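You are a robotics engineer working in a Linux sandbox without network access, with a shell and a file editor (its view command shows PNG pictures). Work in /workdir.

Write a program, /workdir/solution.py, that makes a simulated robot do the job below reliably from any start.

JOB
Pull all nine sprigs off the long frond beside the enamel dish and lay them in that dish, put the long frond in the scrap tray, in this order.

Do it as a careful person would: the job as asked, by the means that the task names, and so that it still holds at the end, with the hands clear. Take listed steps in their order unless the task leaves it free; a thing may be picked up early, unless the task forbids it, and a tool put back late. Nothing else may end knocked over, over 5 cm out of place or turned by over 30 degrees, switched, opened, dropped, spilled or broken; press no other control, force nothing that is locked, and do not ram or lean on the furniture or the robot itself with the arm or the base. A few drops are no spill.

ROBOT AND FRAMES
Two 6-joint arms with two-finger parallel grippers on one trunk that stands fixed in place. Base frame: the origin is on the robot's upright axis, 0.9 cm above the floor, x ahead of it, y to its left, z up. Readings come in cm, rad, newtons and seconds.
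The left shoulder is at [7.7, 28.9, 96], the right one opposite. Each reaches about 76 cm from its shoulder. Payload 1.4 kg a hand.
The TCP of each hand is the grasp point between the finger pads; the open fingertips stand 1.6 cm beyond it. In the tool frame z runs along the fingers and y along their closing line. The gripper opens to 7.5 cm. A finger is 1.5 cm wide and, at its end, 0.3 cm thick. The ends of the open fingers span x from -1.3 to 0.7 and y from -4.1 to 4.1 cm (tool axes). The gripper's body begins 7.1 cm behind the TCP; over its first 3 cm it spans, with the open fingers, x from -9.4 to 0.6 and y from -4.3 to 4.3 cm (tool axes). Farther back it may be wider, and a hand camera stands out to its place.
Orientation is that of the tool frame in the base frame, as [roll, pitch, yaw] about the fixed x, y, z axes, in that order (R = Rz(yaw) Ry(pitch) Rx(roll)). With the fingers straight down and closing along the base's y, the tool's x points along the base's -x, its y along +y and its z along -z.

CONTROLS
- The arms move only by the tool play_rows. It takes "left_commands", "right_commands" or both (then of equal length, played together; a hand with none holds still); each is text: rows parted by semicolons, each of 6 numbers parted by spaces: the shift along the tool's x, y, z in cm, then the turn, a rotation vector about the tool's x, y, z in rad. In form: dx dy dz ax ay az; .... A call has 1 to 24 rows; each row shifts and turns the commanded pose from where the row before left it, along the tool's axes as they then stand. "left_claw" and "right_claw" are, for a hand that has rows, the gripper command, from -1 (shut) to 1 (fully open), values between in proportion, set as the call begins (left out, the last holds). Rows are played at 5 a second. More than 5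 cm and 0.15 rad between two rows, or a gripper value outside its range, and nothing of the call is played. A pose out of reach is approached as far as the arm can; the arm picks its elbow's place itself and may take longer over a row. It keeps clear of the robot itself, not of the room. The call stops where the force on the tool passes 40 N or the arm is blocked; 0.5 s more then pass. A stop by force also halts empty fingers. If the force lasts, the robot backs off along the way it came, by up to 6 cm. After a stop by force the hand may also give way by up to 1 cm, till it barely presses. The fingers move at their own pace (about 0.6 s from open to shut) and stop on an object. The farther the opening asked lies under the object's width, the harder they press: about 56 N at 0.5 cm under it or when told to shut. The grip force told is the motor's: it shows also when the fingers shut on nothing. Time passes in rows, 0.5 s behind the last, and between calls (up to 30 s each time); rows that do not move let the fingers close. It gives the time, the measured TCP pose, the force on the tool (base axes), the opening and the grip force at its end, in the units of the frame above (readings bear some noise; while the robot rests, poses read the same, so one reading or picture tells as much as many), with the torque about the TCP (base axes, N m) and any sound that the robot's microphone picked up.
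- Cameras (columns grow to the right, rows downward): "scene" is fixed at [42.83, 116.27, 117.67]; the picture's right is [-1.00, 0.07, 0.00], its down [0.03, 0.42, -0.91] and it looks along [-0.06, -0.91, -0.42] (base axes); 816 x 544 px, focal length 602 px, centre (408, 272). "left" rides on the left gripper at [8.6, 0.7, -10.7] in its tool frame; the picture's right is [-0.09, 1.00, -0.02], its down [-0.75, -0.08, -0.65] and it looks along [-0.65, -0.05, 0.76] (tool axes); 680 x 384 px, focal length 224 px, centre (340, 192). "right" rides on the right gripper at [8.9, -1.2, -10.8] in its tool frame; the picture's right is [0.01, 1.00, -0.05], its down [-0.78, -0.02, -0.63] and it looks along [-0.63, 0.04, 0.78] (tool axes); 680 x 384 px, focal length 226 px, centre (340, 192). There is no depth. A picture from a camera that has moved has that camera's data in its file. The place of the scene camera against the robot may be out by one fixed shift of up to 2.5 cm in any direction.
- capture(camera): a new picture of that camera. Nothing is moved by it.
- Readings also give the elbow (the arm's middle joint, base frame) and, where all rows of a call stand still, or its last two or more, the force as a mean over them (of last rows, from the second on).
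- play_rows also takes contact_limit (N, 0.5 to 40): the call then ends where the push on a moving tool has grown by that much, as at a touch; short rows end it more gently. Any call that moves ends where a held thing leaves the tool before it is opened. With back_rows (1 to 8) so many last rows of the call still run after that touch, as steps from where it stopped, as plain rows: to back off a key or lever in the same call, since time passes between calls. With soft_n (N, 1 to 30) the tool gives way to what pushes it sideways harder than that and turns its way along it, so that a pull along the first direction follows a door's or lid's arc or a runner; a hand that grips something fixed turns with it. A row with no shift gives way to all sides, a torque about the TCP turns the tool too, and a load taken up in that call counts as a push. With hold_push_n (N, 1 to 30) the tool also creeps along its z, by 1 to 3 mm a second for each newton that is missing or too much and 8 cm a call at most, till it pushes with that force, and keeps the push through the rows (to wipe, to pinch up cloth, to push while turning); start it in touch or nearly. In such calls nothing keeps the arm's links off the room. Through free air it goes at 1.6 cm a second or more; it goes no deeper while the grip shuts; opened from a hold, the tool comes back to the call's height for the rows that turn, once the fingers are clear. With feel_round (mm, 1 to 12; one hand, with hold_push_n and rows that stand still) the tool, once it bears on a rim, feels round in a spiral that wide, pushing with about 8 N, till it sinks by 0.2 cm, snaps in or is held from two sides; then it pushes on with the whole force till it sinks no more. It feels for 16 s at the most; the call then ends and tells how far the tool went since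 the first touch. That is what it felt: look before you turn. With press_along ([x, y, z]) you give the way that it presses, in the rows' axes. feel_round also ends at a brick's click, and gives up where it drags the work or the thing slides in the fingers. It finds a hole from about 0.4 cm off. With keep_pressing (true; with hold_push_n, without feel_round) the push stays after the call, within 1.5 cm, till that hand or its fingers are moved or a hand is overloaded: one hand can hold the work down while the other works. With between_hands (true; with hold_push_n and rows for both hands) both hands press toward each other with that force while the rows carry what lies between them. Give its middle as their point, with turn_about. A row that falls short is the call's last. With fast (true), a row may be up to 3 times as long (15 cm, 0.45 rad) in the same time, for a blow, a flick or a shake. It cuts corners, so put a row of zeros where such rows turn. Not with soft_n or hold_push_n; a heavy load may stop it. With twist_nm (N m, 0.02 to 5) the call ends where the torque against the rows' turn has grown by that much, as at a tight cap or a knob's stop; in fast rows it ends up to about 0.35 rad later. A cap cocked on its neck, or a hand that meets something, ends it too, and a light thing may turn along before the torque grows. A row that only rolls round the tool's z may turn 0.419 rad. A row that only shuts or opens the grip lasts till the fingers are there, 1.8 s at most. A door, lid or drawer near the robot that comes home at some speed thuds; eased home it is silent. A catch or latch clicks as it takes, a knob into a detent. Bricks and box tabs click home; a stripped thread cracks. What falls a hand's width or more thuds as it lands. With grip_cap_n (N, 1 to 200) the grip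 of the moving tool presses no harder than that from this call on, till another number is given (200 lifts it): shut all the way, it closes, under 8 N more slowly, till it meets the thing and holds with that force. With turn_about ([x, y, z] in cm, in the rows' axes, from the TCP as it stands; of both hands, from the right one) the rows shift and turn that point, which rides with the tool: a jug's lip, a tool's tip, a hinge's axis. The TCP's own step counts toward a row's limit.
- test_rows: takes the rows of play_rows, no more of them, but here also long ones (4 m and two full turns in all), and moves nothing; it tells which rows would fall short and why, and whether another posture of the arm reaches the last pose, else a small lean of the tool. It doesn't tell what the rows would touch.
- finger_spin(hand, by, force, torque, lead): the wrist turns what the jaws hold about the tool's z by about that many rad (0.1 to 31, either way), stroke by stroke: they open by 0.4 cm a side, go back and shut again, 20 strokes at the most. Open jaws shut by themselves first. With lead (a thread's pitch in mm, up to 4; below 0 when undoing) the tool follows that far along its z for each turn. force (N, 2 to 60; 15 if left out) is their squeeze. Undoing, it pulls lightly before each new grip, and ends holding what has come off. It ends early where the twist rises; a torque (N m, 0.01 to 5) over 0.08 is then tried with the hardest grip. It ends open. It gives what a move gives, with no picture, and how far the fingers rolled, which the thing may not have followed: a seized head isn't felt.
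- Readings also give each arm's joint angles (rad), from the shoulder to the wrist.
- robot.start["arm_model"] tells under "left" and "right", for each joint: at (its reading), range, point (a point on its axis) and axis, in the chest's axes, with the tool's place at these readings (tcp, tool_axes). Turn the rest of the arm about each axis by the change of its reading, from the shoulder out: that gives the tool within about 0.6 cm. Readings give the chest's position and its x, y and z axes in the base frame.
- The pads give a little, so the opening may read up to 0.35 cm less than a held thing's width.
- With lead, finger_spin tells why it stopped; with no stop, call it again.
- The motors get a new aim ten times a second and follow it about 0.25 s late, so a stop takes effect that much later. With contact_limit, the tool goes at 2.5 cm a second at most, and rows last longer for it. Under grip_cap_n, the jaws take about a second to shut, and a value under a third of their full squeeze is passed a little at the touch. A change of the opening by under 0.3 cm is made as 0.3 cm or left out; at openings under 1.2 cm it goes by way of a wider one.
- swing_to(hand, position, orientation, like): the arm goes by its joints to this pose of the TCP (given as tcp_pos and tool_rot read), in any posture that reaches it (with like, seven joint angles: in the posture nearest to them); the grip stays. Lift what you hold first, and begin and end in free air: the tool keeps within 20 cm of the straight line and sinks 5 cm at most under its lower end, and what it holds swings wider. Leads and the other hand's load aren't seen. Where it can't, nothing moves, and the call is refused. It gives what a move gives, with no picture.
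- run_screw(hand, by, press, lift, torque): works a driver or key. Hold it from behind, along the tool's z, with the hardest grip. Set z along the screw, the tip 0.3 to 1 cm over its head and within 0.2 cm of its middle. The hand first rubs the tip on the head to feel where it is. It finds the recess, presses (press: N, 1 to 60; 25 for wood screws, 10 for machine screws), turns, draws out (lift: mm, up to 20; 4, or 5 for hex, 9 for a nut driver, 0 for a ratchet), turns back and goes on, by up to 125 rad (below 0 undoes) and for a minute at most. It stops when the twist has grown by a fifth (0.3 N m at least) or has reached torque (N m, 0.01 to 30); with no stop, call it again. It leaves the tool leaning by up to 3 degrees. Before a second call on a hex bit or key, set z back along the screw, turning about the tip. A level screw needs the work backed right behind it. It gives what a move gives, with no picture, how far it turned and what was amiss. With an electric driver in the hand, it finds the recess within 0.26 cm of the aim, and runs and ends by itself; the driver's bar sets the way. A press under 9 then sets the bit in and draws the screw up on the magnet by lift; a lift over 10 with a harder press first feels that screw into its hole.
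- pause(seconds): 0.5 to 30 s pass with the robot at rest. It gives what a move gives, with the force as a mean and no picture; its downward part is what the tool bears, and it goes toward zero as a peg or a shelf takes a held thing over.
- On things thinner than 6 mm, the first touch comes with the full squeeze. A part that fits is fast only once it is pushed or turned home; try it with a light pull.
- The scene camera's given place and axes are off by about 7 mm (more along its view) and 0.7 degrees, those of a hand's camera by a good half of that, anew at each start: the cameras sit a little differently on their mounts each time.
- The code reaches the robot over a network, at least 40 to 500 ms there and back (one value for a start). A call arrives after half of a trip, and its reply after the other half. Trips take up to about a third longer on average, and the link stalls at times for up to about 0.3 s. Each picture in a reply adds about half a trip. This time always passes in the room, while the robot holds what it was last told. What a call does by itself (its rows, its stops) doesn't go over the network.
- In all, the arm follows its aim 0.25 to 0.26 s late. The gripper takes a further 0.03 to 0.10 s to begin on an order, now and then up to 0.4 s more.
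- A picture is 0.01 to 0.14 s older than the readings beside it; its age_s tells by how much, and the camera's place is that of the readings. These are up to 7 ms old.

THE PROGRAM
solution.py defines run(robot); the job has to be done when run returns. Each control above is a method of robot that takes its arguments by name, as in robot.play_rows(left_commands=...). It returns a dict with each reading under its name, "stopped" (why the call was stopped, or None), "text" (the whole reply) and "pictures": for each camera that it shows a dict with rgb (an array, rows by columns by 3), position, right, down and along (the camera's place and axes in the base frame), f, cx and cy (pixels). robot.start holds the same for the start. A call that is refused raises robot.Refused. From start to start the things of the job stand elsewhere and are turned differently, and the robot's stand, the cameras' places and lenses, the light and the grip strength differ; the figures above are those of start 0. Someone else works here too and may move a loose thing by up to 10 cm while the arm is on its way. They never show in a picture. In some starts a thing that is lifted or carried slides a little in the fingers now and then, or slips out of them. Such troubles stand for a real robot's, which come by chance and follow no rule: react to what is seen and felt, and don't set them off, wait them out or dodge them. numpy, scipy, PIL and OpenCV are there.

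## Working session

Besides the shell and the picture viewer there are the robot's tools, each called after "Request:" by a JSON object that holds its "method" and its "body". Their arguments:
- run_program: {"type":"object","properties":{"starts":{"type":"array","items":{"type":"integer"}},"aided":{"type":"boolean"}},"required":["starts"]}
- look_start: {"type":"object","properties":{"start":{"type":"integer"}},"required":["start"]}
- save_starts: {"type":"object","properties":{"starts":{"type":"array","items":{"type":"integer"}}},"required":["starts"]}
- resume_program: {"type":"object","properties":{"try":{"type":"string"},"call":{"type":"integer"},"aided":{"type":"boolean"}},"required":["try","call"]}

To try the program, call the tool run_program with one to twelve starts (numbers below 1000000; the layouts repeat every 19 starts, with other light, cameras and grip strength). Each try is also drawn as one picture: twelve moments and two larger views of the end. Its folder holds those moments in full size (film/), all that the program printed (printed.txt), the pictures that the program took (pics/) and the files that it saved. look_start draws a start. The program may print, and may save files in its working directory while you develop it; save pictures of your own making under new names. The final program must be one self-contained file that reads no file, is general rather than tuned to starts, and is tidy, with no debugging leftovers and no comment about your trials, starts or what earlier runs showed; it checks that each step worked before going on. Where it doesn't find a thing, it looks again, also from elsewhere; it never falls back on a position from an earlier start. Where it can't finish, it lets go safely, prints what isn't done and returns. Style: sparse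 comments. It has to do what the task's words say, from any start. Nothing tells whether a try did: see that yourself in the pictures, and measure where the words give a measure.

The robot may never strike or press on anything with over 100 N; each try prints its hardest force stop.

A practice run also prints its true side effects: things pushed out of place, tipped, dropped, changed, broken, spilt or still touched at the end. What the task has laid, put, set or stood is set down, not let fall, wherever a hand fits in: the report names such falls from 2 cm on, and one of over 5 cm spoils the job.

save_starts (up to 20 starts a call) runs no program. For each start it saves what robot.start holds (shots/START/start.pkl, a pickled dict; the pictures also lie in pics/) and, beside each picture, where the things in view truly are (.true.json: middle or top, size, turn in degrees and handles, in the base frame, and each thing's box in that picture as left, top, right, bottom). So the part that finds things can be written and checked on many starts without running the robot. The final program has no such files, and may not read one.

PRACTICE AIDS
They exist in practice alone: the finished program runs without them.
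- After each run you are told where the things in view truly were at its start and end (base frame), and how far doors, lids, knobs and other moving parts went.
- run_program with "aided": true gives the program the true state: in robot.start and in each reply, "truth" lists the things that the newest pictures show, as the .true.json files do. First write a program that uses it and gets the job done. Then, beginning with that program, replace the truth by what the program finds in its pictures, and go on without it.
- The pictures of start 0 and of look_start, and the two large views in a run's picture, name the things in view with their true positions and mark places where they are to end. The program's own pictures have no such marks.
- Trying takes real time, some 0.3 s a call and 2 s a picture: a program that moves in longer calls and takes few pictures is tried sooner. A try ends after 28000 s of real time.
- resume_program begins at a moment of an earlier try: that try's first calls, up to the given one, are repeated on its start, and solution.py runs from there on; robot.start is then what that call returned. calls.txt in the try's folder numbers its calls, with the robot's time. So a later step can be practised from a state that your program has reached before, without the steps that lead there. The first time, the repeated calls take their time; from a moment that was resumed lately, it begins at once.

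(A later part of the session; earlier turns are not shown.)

```bash
cd /workdir; ls parts dev old; wc -l parts/*; cat parts/p1_geom.py parts/p2_arm.py
```

```text
dev:
base.py
build.py
dense.py
e1.py
e10.py
e11.py
e12.py
e13.py
e2.py
e3.py
e4.py
e5.py
e6.py
e7.py
e8.py
e9.py
ed.py
env.py
ev.py
exp_lib.py
g.sh
hdr.py
lag.py
m.sh
mock.py
mont.py
n.sh
reach.py
rect.py
see.py
sfm.py
snap.py
t1.py
t10.py
t11.py
t12.py
t13.py
t14.py
t15.py
t16.py
t17.py
t18.py
t19.py
t2.py
t20.py
t21.py
t22.py
t23.py
t24.py
t25.py
t26.py
t27.py
t28.py
t29.py
t3.py
t30.py
t31.py
t32.py
t33.py
t34.py
t35.py
t36.py
t37.py
t4.py
t5.py
t6.py
t7.py
t8.py
t9.py
top.py
wrap.py

old:
v1
v2
v3
v4
v5

parts:
p1_geom.py
p2_arm.py
p3_vessel.py
p4_frond.py
p5_plan.py
p6_job.py
  231 parts/p1_geom.py
  226 parts/p2_arm.py
  208 parts/p3_vessel.py
  312 parts/p4_frond.py
  215 parts/p5_plan.py
  570 parts/p6_job.py
 1762 total
"""Pull the sprigs off the frond, lay them in the enamel dish, put the stem in the scrap tray.

The right hand learns the frond's shape from several pictures and holds it by its butt just
over the dish. The left hand lines up on one sprig after another by its own camera, pulls it
off and lays it down; then it takes the bare stem over. Lengths are in cm, angles in rad.
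"""
import contextlib
import itertools

import cv2
import numpy as np
from scipy import ndimage
from scipy.optimize import least_squares
from scipy.spatial.transform import Rotation

UP = np.array([0.0, 0.0, 1.0])
FINGERS_DOWN = np.diag([-1.0, 1.0, -1.0])
FULL_OPENING = 7.5
# Places in the tool frame.
FINGERTIP, FINGER_POINT = np.array([0.0, 0.0, 1.6]), np.array([0.7, 0.0, 1.6])
PAD, CAMERA, MOTOR = np.array([-0.4, 0.0, -0.2]), np.array([8.8, 0.0, -10.8]), np.array([-10.0, 0.0, -16.0])


class Setback(Exception):
    """A step did not work out."""


# ---------------------------------------------------------------- geometry

def unit(v):
    v = np.asarray(v, float)
    return v / (np.linalg.norm(v, axis=-1, keepdims=True) + 1e-12)


def dot(a, b):
    return (a * b).sum(-1)


def wrap(angle):
    return (angle + np.pi) % (2 * np.pi) - np.pi


def heading(angle):
    return np.array([np.cos(angle), np.sin(angle), 0.0])


def rot(vector):
    return cv2.Rodrigues(np.array(vector, float))[0]


def rotvec(matrix):
    return Rotation.from_matrix(matrix).as_rotvec()


def lifted(xy, z=0.0):
    xy = np.asarray(xy, float)
    return np.concatenate([xy, np.full(xy.shape[:-1] + (1,), z)], -1)


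def convex(xy):
    return cv2.convexHull(np.float32(xy))[:, 0].astype(float)


def plane_grid(x_range, y_range, per_cm, z=0.0):
    x, y = np.meshgrid(np.arange(*x_range, 1 / per_cm), np.arange(*y_range, 1 / per_cm))
    return np.dstack([x, y, np.full_like(x, z)])


def blur(image, sigma):
    return cv2.GaussianBlur(np.float32(image), (0, 0), sigma)


def disc(radius):
    return cv2.getStructuringElement(cv2.MORPH_ELLIPSE, (2 * int(round(radius)) + 1,) * 2)


def softened(residuals, scale):
    return residuals / np.sqrt(1 + (residuals / scale) ** 2)


class Pose:
    def __init__(self, p=(0.0, 0.0, 0.0), R=np.eye(3)):
        self.p, self.R = np.array(p, float), np.array(R, float)

    @staticmethod
    def level(p, yaw):
        return Pose(p, rot(yaw * UP))

    def __call__(self, points):
        return np.asarray(points, float) @ self.R.T + self.p

    def __matmul__(self, other):
        return Pose(self(other.p), self.R @ other.R)

    @property
    def inverse(self):
        return Pose(-self.p @ self.R, self.R.T)

    @property
    def yaw(self):
        return np.arctan2(self.R[1, 0], self.R[0, 0])

    def shifted(self, by):
        return Pose(self.p + by, self.R)

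    def turned(self, vector, about):
        turn = rot(vector)
        return Pose(about + turn @ (self.p - about), turn @ self.R)


def hand_at(spot, yaw, lean=0.0, side_lean=0.0, part=FINGERTIP):
    """Tool pose with a part of the hand at a spot and the camera looking toward yaw."""
    R = rot(yaw * UP) @ rot([side_lean, 0, 0]) @ rot([0, -lean, 0]) @ FINGERS_DOWN
    return Pose(spot - R @ part, R)


def squared(tool):
    """The tool rolled about its pads so that both fingers are at one height."""
    across = tool.R[:, 1]
    return tool.turned(np.cross(across, unit(across * [1, 1, 0])), tool(PAD))


def finger_points(tool, opening):
    return tool(FINGER_POINT + np.outer([-0.5, 0.5], [0, opening, 0]))


def hovering(tool, z):
    return tool.shifted((z - tool(FINGER_POINT)[2]) * UP)


def hand_yaw(tool):
    return np.arctan2(-tool.R[1, 0] - tool.R[0, 1], tool.R[1, 1] - tool.R[0, 0])


def hand_path(start, goal, step, turn):
    """Poses along a straight line; the hand turns by way of facing ahead, as its wrist needs."""
    yaws = hand_yaw(start), hand_yaw(goal)
    first, last = (rot(-yaw * UP) @ pose.R for yaw, pose in zip(yaws, (start, goal)))
    tilt = rotvec(first.T @ last)
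    angle = np.linalg.norm(first @ tilt + (yaws[1] - yaws[0]) * UP)
    count = int(np.ceil(max(np.linalg.norm(goal.p - start.p) / step, angle / turn, 1)))
    return [Pose(start.p + part * (goal.p - start.p), rot(yaw * UP) @ first @ rot(part * tilt))
            for part, yaw in zip(np.linspace(0, 1, count + 1), np.linspace(*yaws, count + 1))]


class HandShape:
    """Boxes in the tool frame round the fingers, body, wrist and camera."""

    BEHIND_FINGERS = slice(2, None)

    def __init__(self, opening):
        half = opening / 2
        boxes = np.array([
            [-3.0, 0.7, half + 0.9, -1.2, 1.0], [-6.0, 0.7, min(half + 2.0, 4.8), -4.0, -1.2],
            [-8.5, 0.7, min(half + 3.0, 4.8), -7.1, -4.0], [-9.5, 0.7, 4.6, -10.2, -7.1],
            [-8.0, -0.8, 3.6, -15.0, -10.2], [-10.0, 1.2, 5.6, -28.0, -15.0],
            [7.0, 10.6, 2.6, -12.6, -9.0], [0.0, 7.0, 1.2, -12.5, -10.0]])
        self.low = np.c_[boxes[:, 0], -boxes[:, 2], boxes[:, 3]]
        self.high = np.c_[boxes[:, 1], boxes[:, 2], boxes[:, 4]]
        parts = np.array(list(itertools.product((0, 0.5, 1), repeat=3)))
        self.points = (self.low[:, None] + parts * (self.high - self.low)[:, None]).reshape(-1, 3)

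    def distance(self, tool, points, boxes=slice(None)):
        local = tool.inverse(points)[:, None]
        outside = np.maximum(self.low[boxes] - local, local - self.high[boxes])
        inside = np.minimum(outside.max(-1), 0)
        return (np.linalg.norm(np.maximum(outside, 0), axis=-1) + inside).min()


class Chain:
    """Closed-form inverse kinematics of one arm."""

    LEAST_ELBOW = 0.70

    def __init__(self, start, side):
        model = start["arm_model"][side]
        chest = Pose(start["chest position"], np.array(start["chest axes"]).T)
        limits = np.array(model["range"], float)
        free = limits[:, 1] > limits[:, 0]
        self.low, self.high = limits[free].T.copy()
        self.low[2] = self.LEAST_ELBOW
        points = chest(model["point"])[free]
        axes = (np.array(model["axis"], float) @ chest.R.T)[free]
        tool = chest @ Pose(model["tcp"], np.array(model["tool_axes"]).T)
        wrist = points[5] + axes[5] * dot(points[4] - points[5], axes[5])
        self.base = np.r_[points[0, :2], points[1, 2]]
        self.offset = np.linalg.norm(points[1] - self.base)
        self.links = np.linalg.norm(np.diff(np.vstack([points[1:4], wrist]), axis=0), axis=1)
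        self.wrist = tool.inverse(wrist)
        _, _, pitch, _, sway = self.wrist_frame(tool.p, tool.R)
        self.signs = np.sign(dot(axes, np.array([UP, pitch, pitch, pitch, sway, -tool.R[:, 2]])))
        self.zero = 0.0
        self.zero = np.array(model["at"], float)[free] - self.joints(tool.p, tool.R)

    def wrist_frame(self, p, R):
        wrist = p + R @ self.wrist - self.base
        radial = unit(wrist * [1, 1, 0])
        pitch = np.cross(UP, radial)
        link = unit(R[..., 2] - pitch * dot(R[..., 2], pitch)[..., None])
        return wrist, radial, pitch, link, np.cross(link, pitch)

    def joints(self, p, R):
        wrist, radial, pitch, link, sway = self.wrist_frame(p, R)
        upper, fore, last = self.links
        end = wrist - last * link
        out, up = dot(end, radial) - self.offset, end[..., 2]
        cosine = (out ** 2 + up ** 2 - upper ** 2 - fore ** 2) / (2 * upper * fore)
        elbow = np.arccos(np.clip(cosine, -1, 1)) - np.maximum(cosine - 1, 0)
        shoulder = np.arctan2(out, up) - np.arctan2(fore * np.sin(elbow), upper + fore * np.cos(elbow))
        return self.zero + self.signs * np.stack([
            np.arctan2(radial[..., 1], radial[..., 0]), shoulder, elbow,
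            np.pi - np.arctan2(dot(link, radial), -link[..., 2]) - shoulder - elbow,
            np.arcsin(np.clip(dot(R[..., 2], pitch), -1, 1)),
            np.arctan2(-dot(sway, R[..., 1]), -dot(sway, R[..., 0]))], -1)

    def slack(self, p, R):
        """Angle left to the nearest joint limit or to the robot's chest; below zero the pose is out of reach."""
        q, camera, motor = self.joints(p, R), p + R @ CAMERA - self.base, p + R @ MOTOR - self.base
        off_chest = np.minimum(np.maximum(camera[..., 0] - 12, camera[..., 2] + 8.5), motor[..., 0] - 12) / 12
        return np.minimum(np.minimum(q - self.low, self.high - q).min(-1), off_chest)

    def drawn_in(self, pose):
        """The pose itself, or the nearest one toward the shoulder that is within reach."""
        spots = pose.p + np.outer(np.arange(0, 16, 0.2), unit((self.base - pose.p) * [1, 1, 0]))
        return Pose(spots[(self.slack(spots, pose.R) > 0).argmax()], pose.R)

    def wrist_axes(self, tool):
        _, _, pitch, _, sway = self.wrist_frame(tool.p, tool.R)
        return np.array([pitch, sway, tool.R[:, 2]])


# ---------------------------------------------------------------- robot

MOST_ROWS = 24
MOST_PUSH = 8


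def stated_camera(picture):
    axes = np.array([picture[name] for name in ("right", "down", "along")], float).T
    return Pose(picture["position"], Rotation.from_matrix(axes).as_matrix())


class View:
    """One picture with its camera, and colour measures balanced on the grey gripper."""

    def __init__(self, picture, camera, tool, opening, wrist_axes):
        self.picture, self.camera, self.tool = picture, camera, tool
        self.opening, self.wrist_axes = opening, wrist_axes
        self.f = float(picture["f"])
        self.centre = np.array([picture["cx"], picture["cy"]], float) - 0.5
        self.rgb = np.asarray(picture["rgb"])  #dbg
        logs = np.log(blur(picture["rgb"], 0.6) + 8)
        self.light = logs @ np.float32([0.4, 0.4, 0.2])
        body = tool(plane_grid((-8.6, -7.4), (-2.5, 2.5), 4, 0.3)[..., ::-1])
        grey = np.nanmedian(self.sample(logs, body).reshape(-1, 3), 0)
        logs -= grey
        self.green = logs @ np.float32([-0.75, 1, -0.25])
        self.blue = logs @ np.float32([-0.6, -0.4, 1])
        self.leaf = np.clip((self.green - 0.08) / 0.26, 0, 1)
        ridge = cv2.morphologyEx(blur(self.green, 0.8), cv2.MORPH_TOPHAT, disc(9))
        self.stalk = np.clip((ridge - 0.04) / 0.08, 0, 1) * (cv2.dilate(self.green, disc(2)) < 0.29)
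        self.clutter = np.zeros(self.leaf.shape, bool)
        dull = (np.abs(blur(self.green, 1)) < 0.12) & (np.abs(blur(self.blue, 1)) < 0.13)
        self.light -= grey.mean()
        dull &= self.light < 0.45
        self.near_hand = self.hand_outline()
        self.hidden = cv2.morphologyEx(np.uint8(dull), cv2.MORPH_OPEN, disc(1)) & self.near_hand

    def hand_outline(self):
        mask = np.zeros(self.light.shape, np.uint8)
        half = self.opening / 2
        parts = [list(itertools.product((-9.5, 1.0), (-6, 6), (-11.5, -6.6)))]
        for side in (-1, 1):
            ends = itertools.product((-1.6, 1.1), (side * (half - 0.5), side * (half + 0.9)), (2.1,))
            roots = itertools.product((-9.5, 1.1), (side * (half - 0.5), side * (half + 4)), (-7.1,))
            parts.append(list(ends) + list(roots))
        for corners in parts:
            cv2.fillConvexPoly(mask, np.int32(convex(self.pixels(self.tool(corners)))), 1)
        return mask

    def pixels(self, points):
        local = self.camera.inverse(points)
        return self.centre + self.f * local[..., :2] / np.maximum(local[..., 2:], 0.05)

    def rays(self, pixels):
        return unit(lifted((pixels - self.centre) / self.f, 1.0) @ self.camera.R.T)

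    def sample(self, image, points):
        """The image at a grid of points in the room; nan outside the picture."""
        return cv2.remap(np.float32(image), np.float32(self.pixels(points)), None,
                         cv2.INTER_LINEAR, borderValue=(np.nan,) * 4)

    def unhidden(self, image, margin=1):
        return np.where(cv2.dilate(self.hidden, disc(margin)) > 0, np.nan, image)

    def uncluttered(self, image, margin=1):
        return np.where(self.clutter, np.nan, self.unhidden(image, margin))


class Arm:
    """Moves one arm in poses that allow for the measured skew of its wrist."""

    def __init__(self, robot, side):
        self.robot, self.side, self.other = robot, side, None
        self.chain = Chain(robot.start, side)
        self.skew = np.zeros(3)
        self.camera_shift = np.zeros(3)
        self.pops, self.opening, self.last_full = 0, FULL_OPENING, None
        self.read(robot.start)
        self.command = self.reading
        self.mount = self.reading.inverse @ stated_camera(robot.start["pictures"][side])

    def read(self, reply):
        angles = reply[self.side + "_tool_rot"]
        self.reading = Pose(reply[self.side + "_tcp_pos"], Rotation.from_euler("xyz", angles).as_matrix())
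        if not self.empty:
            self.last_full = self.pose
        self.opening = float(reply[self.side + "_gripper_width"])
        self.force = np.array(reply[self.side + "_contact_force"], float)
        self.pops += sum(line.count("pop") for line in reply["text"].splitlines() if line.startswith("heard:"))

    def skewed(self, pose, way=1):
        return pose.turned(way * self.skew @ self.chain.wrist_axes(pose), pose.p)

    @property
    def pose(self):
        return self.skewed(self.reading)

    @property
    def empty(self):
        return self.opening < 0.1

    @property
    def pushing(self):
        return np.linalg.norm(self.force) > MOST_PUSH

    @property
    def aim(self):
        return self.skewed(self.command)

    def slack(self, pose):
        pose = self.skewed(pose, -1)
        return float(self.chain.slack(pose.p, pose.R))

    def bearing(self, spot):
        return np.arctan2(spot[1] - self.chain.base[1], spot[0] - self.chain.base[0])

    def play(self, rows, **options):
        text = "; ".join(" ".join(f"{value:.5f}" for value in row) for row in rows)
        reply = self.robot.play_rows(**{self.side + "_commands": text}, **options)
        self.read(reply)
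        self.other.read(reply)
        for row in rows:
            self.command = self.command @ Pose(row[:3], rot(row[3:]))
        if reply["stopped"] or ("out of reach" in reply["text"] and not self.pushing):
            note("     SHORT", reply["stopped"] or [line for line in reply["text"].splitlines() if "out of reach" in line][0][55:])  #dbg
            self.command = self.reading
        if reply["stopped"]:
            raise Setback(f"the {self.side} arm stopped: {reply['stopped']}")

    def move(self, pose, speed=16.0, via=()):
        path = [self.command]
        for goal in (*via, pose):
            for waypoint in hand_path(path[-1], self.skewed(goal, -1), speed / 5, min(0.13, 0.012 * speed))[1:]:
                path += hand_path(path[-1], self.chain.drawn_in(waypoint), 4.5, 0.145)[1:]
        rows = [np.r_[(b.p - a.p) @ a.R, rotvec(a.R.T @ b.R)] for a, b in itertools.pairwise(path)]
        for first in range(0, len(rows), MOST_ROWS):
            self.play(rows[first:first + MOST_ROWS])
        if np.linalg.norm(self.reading.p - self.command.p) > 1.4: note("     SHORT", self.side, self.reading.p - self.command.p, self.slack(pose))  #dbg

    def shift(self, by, speed=6.0):
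        self.move(self.aim.shifted(by), speed)

    def settle(self, pose, speed=6.0, within=0.12, tries=3):
        """Go to a pose and work off the lag that the joints' friction leaves."""
        if np.linalg.norm(pose.p - self.pose.p) > 1.5:
            self.move(pose.shifted(0.25 * UP * (pose.p[2] > self.pose.p[2] - 1)), speed)
        for attempt in range(tries):
            miss = pose.p - self.pose.p
            turn = np.linalg.norm(rotvec(self.aim.R.T @ pose.R))
            if self.pushing or (np.abs(miss).max() < within and turn < 0.015):
                break
            lead = np.clip(self.aim.p + miss * (0.8 if attempt > 1 else 1) - pose.p, -2, 2)
            self.move(pose.shifted(lead), speed)
        if self.pushing:
            self.move(Pose(self.pose.p + unit(self.force), self.aim.R), speed)
            raise Setback(f"the {self.side} hand met something")

    def touch_down(self, deepest):
        """Sink in small steps till the hand stops following, then take the push off."""
        held_up = 0
        while self.command.p[2] > deepest - 1.2 and held_up < 2 and not self.pushing:
            before = self.reading.p[2]
            self.shift(-0.25 * UP)
            stuck = before - self.reading.p[2] < 0.07 and self.reading.p[2] - self.command.p[2] > 0.3
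            held_up = held_up + 1 if stuck else 0
        self.shift((self.reading.p[2] - self.command.p[2] - 0.15) * UP)
        note("   touched", held_up == 2, self.reading.p[2] - deepest)  #dbg

    def park(self, height):
        pose = hand_at(lifted(self.chain.base[:2] * [1, 1.3] + [28, 0], height), 0)
        if np.linalg.norm(pose.p - self.pose.p) > 3:
            self.move(pose)

    def open(self, width):
        claw = float(np.clip(2 * width / FULL_OPENING - 1, -1, 1))
        for _ in range(3):
            if abs(self.opening - min(width, FULL_OPENING)) > 0.3:
                self.play([np.zeros(6)], **{self.side + "_claw": claw})

    def grip(self, force):
        """Shut the jaws with that force; gives the opening once they have come to rest."""
        self.play([np.zeros(6)] * 4, grip_cap_n=force, **{self.side + "_claw": -1})
        for _ in range(3):
            before = self.opening
            self.play([np.zeros(6)] * 2)
            if abs(self.opening - before) < 0.12:
                break
        return self.opening

    def look(self):
        return self.view(self.robot.capture(camera=self.side)["pictures"][self.side])

    def calibrate(self, views):
        """Put the camera's mount right by the fingertips; gives the views anew."""
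        shift = fingertip_shift(views)
        if shift is None or np.abs(self.camera_shift + shift).max() > 2:
            raise Setback(f"the {self.side} fingertips weren't made out")
        self.camera_shift = self.camera_shift + shift
        note("   camera shift", self.side, self.camera_shift)  #dbg
        return [self.view(view.picture) for view in views]

    def view(self, picture):
        self.reading = stated_camera(picture) @ self.mount.inverse
        tool = self.pose
        camera = tool @ self.mount.shifted(self.camera_shift)
        return View(picture, camera, tool, self.opening, self.chain.wrist_axes(tool))

    def viewpoint(self, spot, yaw, height, ahead=0.35):
        """A reachable pose whose camera, that high over a spot, sees it that far off the tool's z."""
        bearing = self.bearing(spot)
        yaw = bearing + np.clip(wrap(yaw - bearing), -1.8, 1.8)
        for lean in np.arange(-0.15, 1.0, 0.05):
            R = rot(lean * heading(bearing - np.pi / 2)) @ rot(yaw * UP) @ FINGERS_DOWN
            ray = R @ [-np.sin(ahead), 0, np.cos(ahead)]
            pose = Pose(spot + ray * height / ray[2] - R @ CAMERA, R)
            if self.slack(pose) > 0.06:
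                return pose
        return None

    def look_at(self, spot, yaw, height, ahead=0.35):
        pose = self.viewpoint(np.asarray(spot, float), yaw, height, ahead)
        if pose is not None:
            self.move(pose)
        return self.look()
```

```bash
cd /workdir; cat parts/p5_plan.py
```

```text
# ---------------------------------------------------------------- planning

# Heights over the bench: of a held frond, and of fingertips that cross the dish's rim or stay inside it.
CARRY_HEIGHT, CROSSING_HEIGHT, HOVER_HEIGHT = 4.6, 4.3, 3.5
FINGER_THICKNESS, RELEASE = 0.55, 1.6


class Grasp:
    """A tool pose in the frame of the thing that it takes."""

    def __init__(self, tool, width, opening, cost):
        self.tool, self.width, self.opening, self.cost = tool, width, opening, cost
        self.tips = tool(FINGERTIP)


def edge_grasps(points, others, side_leans=(0,)):
    """Ways to pinch a sprig where both pads meet its outline squarely, with the fingers clear of other points."""
    edge, along = polygon_points(convex(points[:, :2])), np.arange(-4, 4, 0.1)
    ways, costs = [], []
    for yaw in np.radians(np.arange(-180, 180, 5)):
        frame = Pose.level(points.mean(0) * [1, 1, 0], yaw)
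        own, outline, near = map(frame.inverse, (points, edge, others))
        cuts = np.abs(outline[:, 0] - along[:, None]) < 0.3
        chords = np.where(cuts, outline[:, 1], -9).max(1) - np.where(cuts, outline[:, 1], 9).min(1)
        sides, width = (own[:, 1].min(), own[:, 1].max()), np.ptp(own[:, 1])
        heights = [own[np.abs(own[:, 1] - side) < 0.3, 2].mean() for side in sides]
        spot = np.array([along[chords > chords.max() - 0.15].mean(), np.mean(sides), np.mean(heights)])
        abreast = np.abs(near[:, 0] - spot[0]) < 1.25 + 0.4 * near[:, 2]
        beside = np.abs(near[abreast, 1] - spot[1]).min(initial=9) - width / 2
        gap = min((FULL_OPENING - width) / 2, 0.6 * (beside - FINGER_THICKNESS), 1.2)
        ways.append((frame(spot), yaw, width, gap, heights[1] - heights[0]))
        costs.append(8 * (width - chords.max()) + 0.3 * width)
    costs = ndimage.uniform_filter1d(costs, 3, mode="wrap")
    grasps = [Grasp(hand_at(spot, yaw, lean, side_lean, PAD), width, width + 2 * gap,
                    cost + 4 * (1.2 - gap) ** 2 + 1.5 * (step - width * side_lean) ** 2 + lean + 15 * side_lean ** 2)
              for cost, (spot, yaw, width, gap, step) in zip(costs, ways) if gap > 0.45 and cost < min(costs) + 2.5
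              for lean, side_lean in itertools.product((0.25, 0.4, 0.55), side_leans)]
    least = min((grasp.cost for grasp in grasps), default=0)
    return [Grasp(grasp.tool, grasp.width, grasp.opening, 1.5 * (grasp.cost - least)) for grasp in grasps]


def stem_grasp(along, yaw, lean, side_lean, below, cost):
    """A grasp across the stem whose lowest finger corner comes that far below the stem."""
    tool = hand_at([along, 0, STEM_RADIUS], yaw, lean, side_lean)
    lowest = tool([[x, 0, FINGERTIP[2]] for x in (-1.3, 0.7)])[:, 2].min()
    down = unit(np.cross([1, 0, 0], tool.R[:, 1]))
    return Grasp(tool.shifted(-(lowest + below) * down / down[2]), 2 * STEM_RADIUS, 2.4, cost)


def butt_grasps():
    """Holds on a lying frond that keep the hand and its camera as far from the sprigs as they can."""
    return [stem_grasp(along, -np.pi, lean, side_lean, 0, lean + 2 * abs(side_lean) + 20 * side_lean ** 2 + 0.3 * along)
            for along in (2.1, 3.0) for lean in np.arange(-0.55, 0.61, 0.05)
            for side_lean in np.arange(-0.28, 0.29, 0.04)]


def air_grasps(places, leans):
    return [stem_grasp(along, -np.pi, lean, side_lean, 0.8, 0.3 * i + 0.5 * j + 2 * abs(side_lean))
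            for i, along in enumerate(places) for j, lean in enumerate(leans) for side_lean in (0, 0.2, 0.4)]


def middle_grasps():
    return [stem_grasp(STEM_LENGTH / 2 + off, yaw, lean, side_lean, 0, 0.2 * abs(off) - lean + 3 * abs(side_lean))
            for off, yaw, lean, side_lean
            in itertools.product((0, -4, 4, 8), (0, -np.pi), (0, 0.15, 0.3), (0, -0.13, 0.13, -0.26, 0.26))]


def upright(hold):
    """A hold about the stem's middle, with the hand facing along x and not leaning aside."""
    R = rot(np.pi * (hold.R[1, 1] < 0) * UP) @ rot([-np.arctan(hold.R[2, 1] / hold.R[1, 1]), 0, 0])
    return Pose(-R @ STEM_MIDDLE, R) @ hold


class Site:
    """The dish and the tray on a free strip of bench, which has tall things along its far side."""

    def __init__(self):
        self.dish, self.tray = Dish(), Tray()
        self.strip = self.near_end = None

    def is_clear(self, tool, opening):
        shape = HandShape(opening)
        along, aside, up = self.strip.inverse(tool(shape.points)).T
        behind = (along > -25) & (aside < -np.interp(up, (4, 9), (14, 11))) & (up < 16)
        rims = np.vstack([vessel.pose(vessel.edge) for vessel in (self.dish, self.tray)])
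        return up.min() > 0.3 and not behind.any() and shape.distance(tool, rims) > 0.4

    def plan_meeting(self, holder, in_hand, grasps, outline, pull):
        """Where one arm should hold the frond for the other: (cost, frond's pose, grasp), or None.

        A sprig, which is to go by pull, comes over a free part of the dish if it can; the stem over bare bench.
        """
        hold, now, dish, taker = in_hand.inverse, holder.pose @ in_hand, self.dish, holder.other
        corners = lifted(convex(outline[:, :2]))
        for_sprig = pull is not None
        local = plane_grid((-39, 2), (-9, 12.1), 1 / 1.5, CARRY_HEIGHT).reshape(-1, 3)
        exposure = np.interp(dish.edge_distance(local), (-5, 0, 4, 25), (0, 5, 5.5, 9) if for_sprig else (3, 1.2, 0, 0))

        def stations(grasp):
            return [grasp.tool, squared(grasp.tool).shifted(pull)] if for_sprig else [grasp.tool]

        def crowding(grasp):
            holding, taking = HandShape(2 * STEM_RADIUS), HandShape(grasp.opening)
            apart = min(min(taking.distance(tool, hold(holding.points)), holding.distance(hold, tool(taking.points)))
                        for tool in stations(grasp) + [grasp.tool.shifted(5 * UP)])
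            over = min(taking.distance(tool, outline[::4], taking.BEHIND_FINGERS) for tool in stations(grasp))
            tight = 1.5 * max(3 - apart, 0) ** 2 + max(2.5 - over, 0) ** 2
            return grasp.cost + tight if min(apart, over) > 1.3 else np.inf

        best = (np.inf, None, None)
        for least, grasp in sorted(((crowding(grasp), grasp) for grasp in grasps), key=lambda item: item[0]):
            hands = [(tool, grasp.opening) for tool in stations(grasp)] + [(hold, 1.0)]
            fingers = np.vstack([finger_points(tool, opening) for tool, opening in hands])
            backdrop = grasp.tips + 3 * heading(hand_yaw(grasp.tool))
            options = []
            for yaw in self.strip.yaw + np.radians(np.arange(-54, 55, 6)) if least < best[0] else ():
                R = rot(yaw * UP)
                butts = dish.pose(local) - R @ (grasp.tips * [1, 1, 0])
                tips = dish.pose.inverse(butts[:, None] + fingers @ R.T)
                at_rim = np.abs(dish.edge_distance(tips)) < 2.2
                at_rim[:, -1] |= dish.edge_distance(tips[:, -1]) < 0
                rise = np.where(at_rim, CROSSING_HEIGHT - tips[..., 2], 0).max(1, initial=0)
                butts += np.outer(rise, UP)
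                slack = np.minimum(holder.chain.slack(butts + R @ hold.p, R @ hold.R),
                                   taker.chain.slack(butts + R @ grasp.tool.p, R @ grasp.tool.R))
                farthest = self.strip.inverse(butts[:, None] + corners @ R.T)[..., 1].min(1)
                astray = self.strip.inverse(butts + R @ [STEM_LENGTH / 3, 0, 0])[:, 1]
                room, tip_room = (dish.room(dish.pose.inverse(butts + R @ spot)) for spot in (backdrop, STEM_ENDS[1]))
                cost = (least + exposure + 1.5 * rise + 1.3 * np.maximum(5 - room, 0)
                        + 0.7 * (not for_sprig) * np.maximum(3 - tip_room, 0)
                        + 0.03 * astray ** 2 + 1.5 * np.maximum(astray - 8, 0)
                        + 8 * np.maximum(0.3 - slack, 0) + 0.02 * np.linalg.norm(butts - now.p, axis=1)
                        + np.where((slack > 0.12) & (farthest > -13), 0, np.inf))
                options += [(cost[i], Pose(butts[i], R)) for i in np.argsort(cost)[:8] if cost[i] < best[0]]
            for cost, pose in sorted(options, key=lambda option: option[0]):
                if all(self.is_clear(pose @ tool, opening) for tool, opening in hands):
                    best = (cost, pose, grasp)
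                    break
        return best if best[1] else None

    def plan_laying(self, arm, grasp, hull):
        """Tool pose in the dish's frame for a held sprig: on free floor, filling the dish from its far end."""
        dish, centre, edge = self.dish, lifted(hull.mean(0)), polygon_points(hull, 1.0)
        hold = squared(grasp.tool).shifted(-centre)
        leaves = np.vstack([edge, (edge[::3] + centre) / 2]) - centre
        fingers = np.vstack([finger_points(hold, grasp.width + more) for more in (0, RELEASE)])
        spots = plane_grid((-10.2, 10.3), (-6, 6.1), 1 / 0.6).reshape(-1, 3)
        outward = heading(arm.bearing(dish.pose.p) - dish.pose.yaw - np.pi / 2)
        options = []
        for yaw in np.radians(np.arange(0, 360, 10)):
            points, tips = (spots[:, None] + part @ rot(yaw * UP).T for part in (leaves, fingers))
            inside = (dish.edge_distance(points).max(1) < -1.8) & (dish.edge_distance(tips).max(1) < -1.5)
            overlap = np.clip(1 - dish.room(points) / 0.5, 0, 1).mean(1)
            treading = np.clip(1.4 - dish.room(tips).min(1) / 0.6, 0, 1)
            packing = -spots[:, 0] - 0.5 * points[..., 0].min(1) - 0.25 * np.abs(spots[:, 1])
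            for tilt in (0, 0.1, 0.2):
                R = rot(tilt * outward) @ rot(yaw * UP)
                height = np.maximum(np.minimum(6 * overlap, 1.5) - (leaves @ R[2]).min(),
                                    1.2 * treading - (fingers @ R[2]).min())
                places = spots + R @ hold.p + np.outer(dish.floor + height, UP)
                slack = arm.chain.slack(dish.pose(places), dish.pose.R @ R @ hold.R)
                cost = packing + 120 * overlap + 6 * treading + 12 * tilt + np.where(inside & (slack > 0.1), 0, np.inf)
                options += [(cost[i], Pose(places[i], R @ hold.R))
                            for i in np.argsort(cost)[:20] if cost[i] < np.inf]
        tools = (tool for _, tool in sorted(options, key=lambda option: option[0]))
        return next((tool for tool in tools if self.is_clear(dish.pose @ tool, grasp.width + 1)), None)

    def plan_rest(self, arm, hold, spots):
        """Pose for a held frond over the strip: behind some spots, or as far back as can be reached."""
        along = self.strip.inverse(spots)[:, 0].min()
        for back, yaw in itertools.product(range(26, -24, -2), (0, -0.15, -0.3, -0.45)):
            pose = self.strip @ Pose.level([along - back, 1, CARRY_HEIGHT], yaw) @ Pose([-14, 0, 0])
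            if arm.slack(pose @ hold) > 0.08:
                return pose
        raise Setback("the frond can't be drawn back from the dish")

    def plan_scrapping(self, arm, hold):
        """Tool pose in the tray's frame that lays a stem, held in that way, along the tray's middle."""
        for roll in sorted(np.arange(-0.7, 0.71, 0.1), key=abs):
            tool = Pose((self.tray.floor + STEM_RADIUS) * UP, rot([roll, 0, 0])) @ upright(hold)
            tool = tool.shifted(max(self.tray.floor + 0.3 - tool(FINGERTIP)[2], 0) * UP)
            if arm.slack(self.tray.pose @ tool) > 0.12 and self.is_clear(self.tray.pose @ tool, 1.0):
                return tool
        return None

    def resting_pose(self, pose):
        """How a bare stem comes to lie there on the bench, the dish and the tray."""
        along = np.linspace(-STEM_LENGTH / 2, STEM_LENGTH / 2, 67)
        middle = Pose.level(lifted(pose(STEM_MIDDLE)[:2], self.strip.p[2]), pose.yaw)
        support = np.zeros(len(along))
        for vessel, filling in ((self.dish, 1.5), (self.tray, 0)):
            distance = vessel.edge_distance((vessel.pose.inverse @ middle)(np.outer(along, [1, 0, 0])))
            support += np.where(distance < -0.7, vessel.floor + filling, vessel.height * (distance < 0))
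        height, slope = min(((support - slope * along).max(), slope) for slope in np.linspace(-0.25, 0.25, 51))
        return middle @ Pose(height * UP, rot([0, -slope, 0])) @ Pose([-STEM_LENGTH / 2, 0, 0])

    def stray_leaves(self, view, centre, radius):
        """Leaves of a single sprig that lies near a spot, outside the dish or on its rim; or None."""
        per_cm = 5
        grid = centre + plane_grid(*[(-radius - 10, radius + 10)] * 2, per_cm, SPRIG_HEIGHT / 2)
        leafy = np.nan_to_num(view.sample(view.unhidden(view.leaf), grid)) > 0.55
        leafy = cv2.morphologyEx(np.uint8(leafy), cv2.MORPH_OPEN, disc(1)) > 0
        leafy &= self.strip.inverse(grid)[..., 0] > self.near_end + 4
        outside = np.float32(leafy & (self.dish.edge_distance(self.dish.pose.inverse(grid)) > 0)) / per_cm ** 2
        close, wide = (cv2.filter2D(outside, -1, disc(reach * per_cm)) for reach in (3, 10))
        likely = (close > 3.5) & (wide < 60) & (np.linalg.norm(grid - centre, axis=-1) < radius)
        likely &= (np.abs(self.strip.inverse(grid)[..., 1]) < 16) & (unit(view.camera.p - grid)[..., 2] > 0.5)
        note("   strays?", close.max(), wide.max(), likely.any())  #dbg
        if not likely.any():
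            return None
        spot, points = grid[likely][blur(outside, 1.5 * per_cm)[likely].argmax()], grid[leafy]
        for reach in (3, 3.3, 3.6):
            leaves = points[np.linalg.norm(points - spot, axis=1) < reach]
            spot = leaves.mean(0)
        return leaves
```

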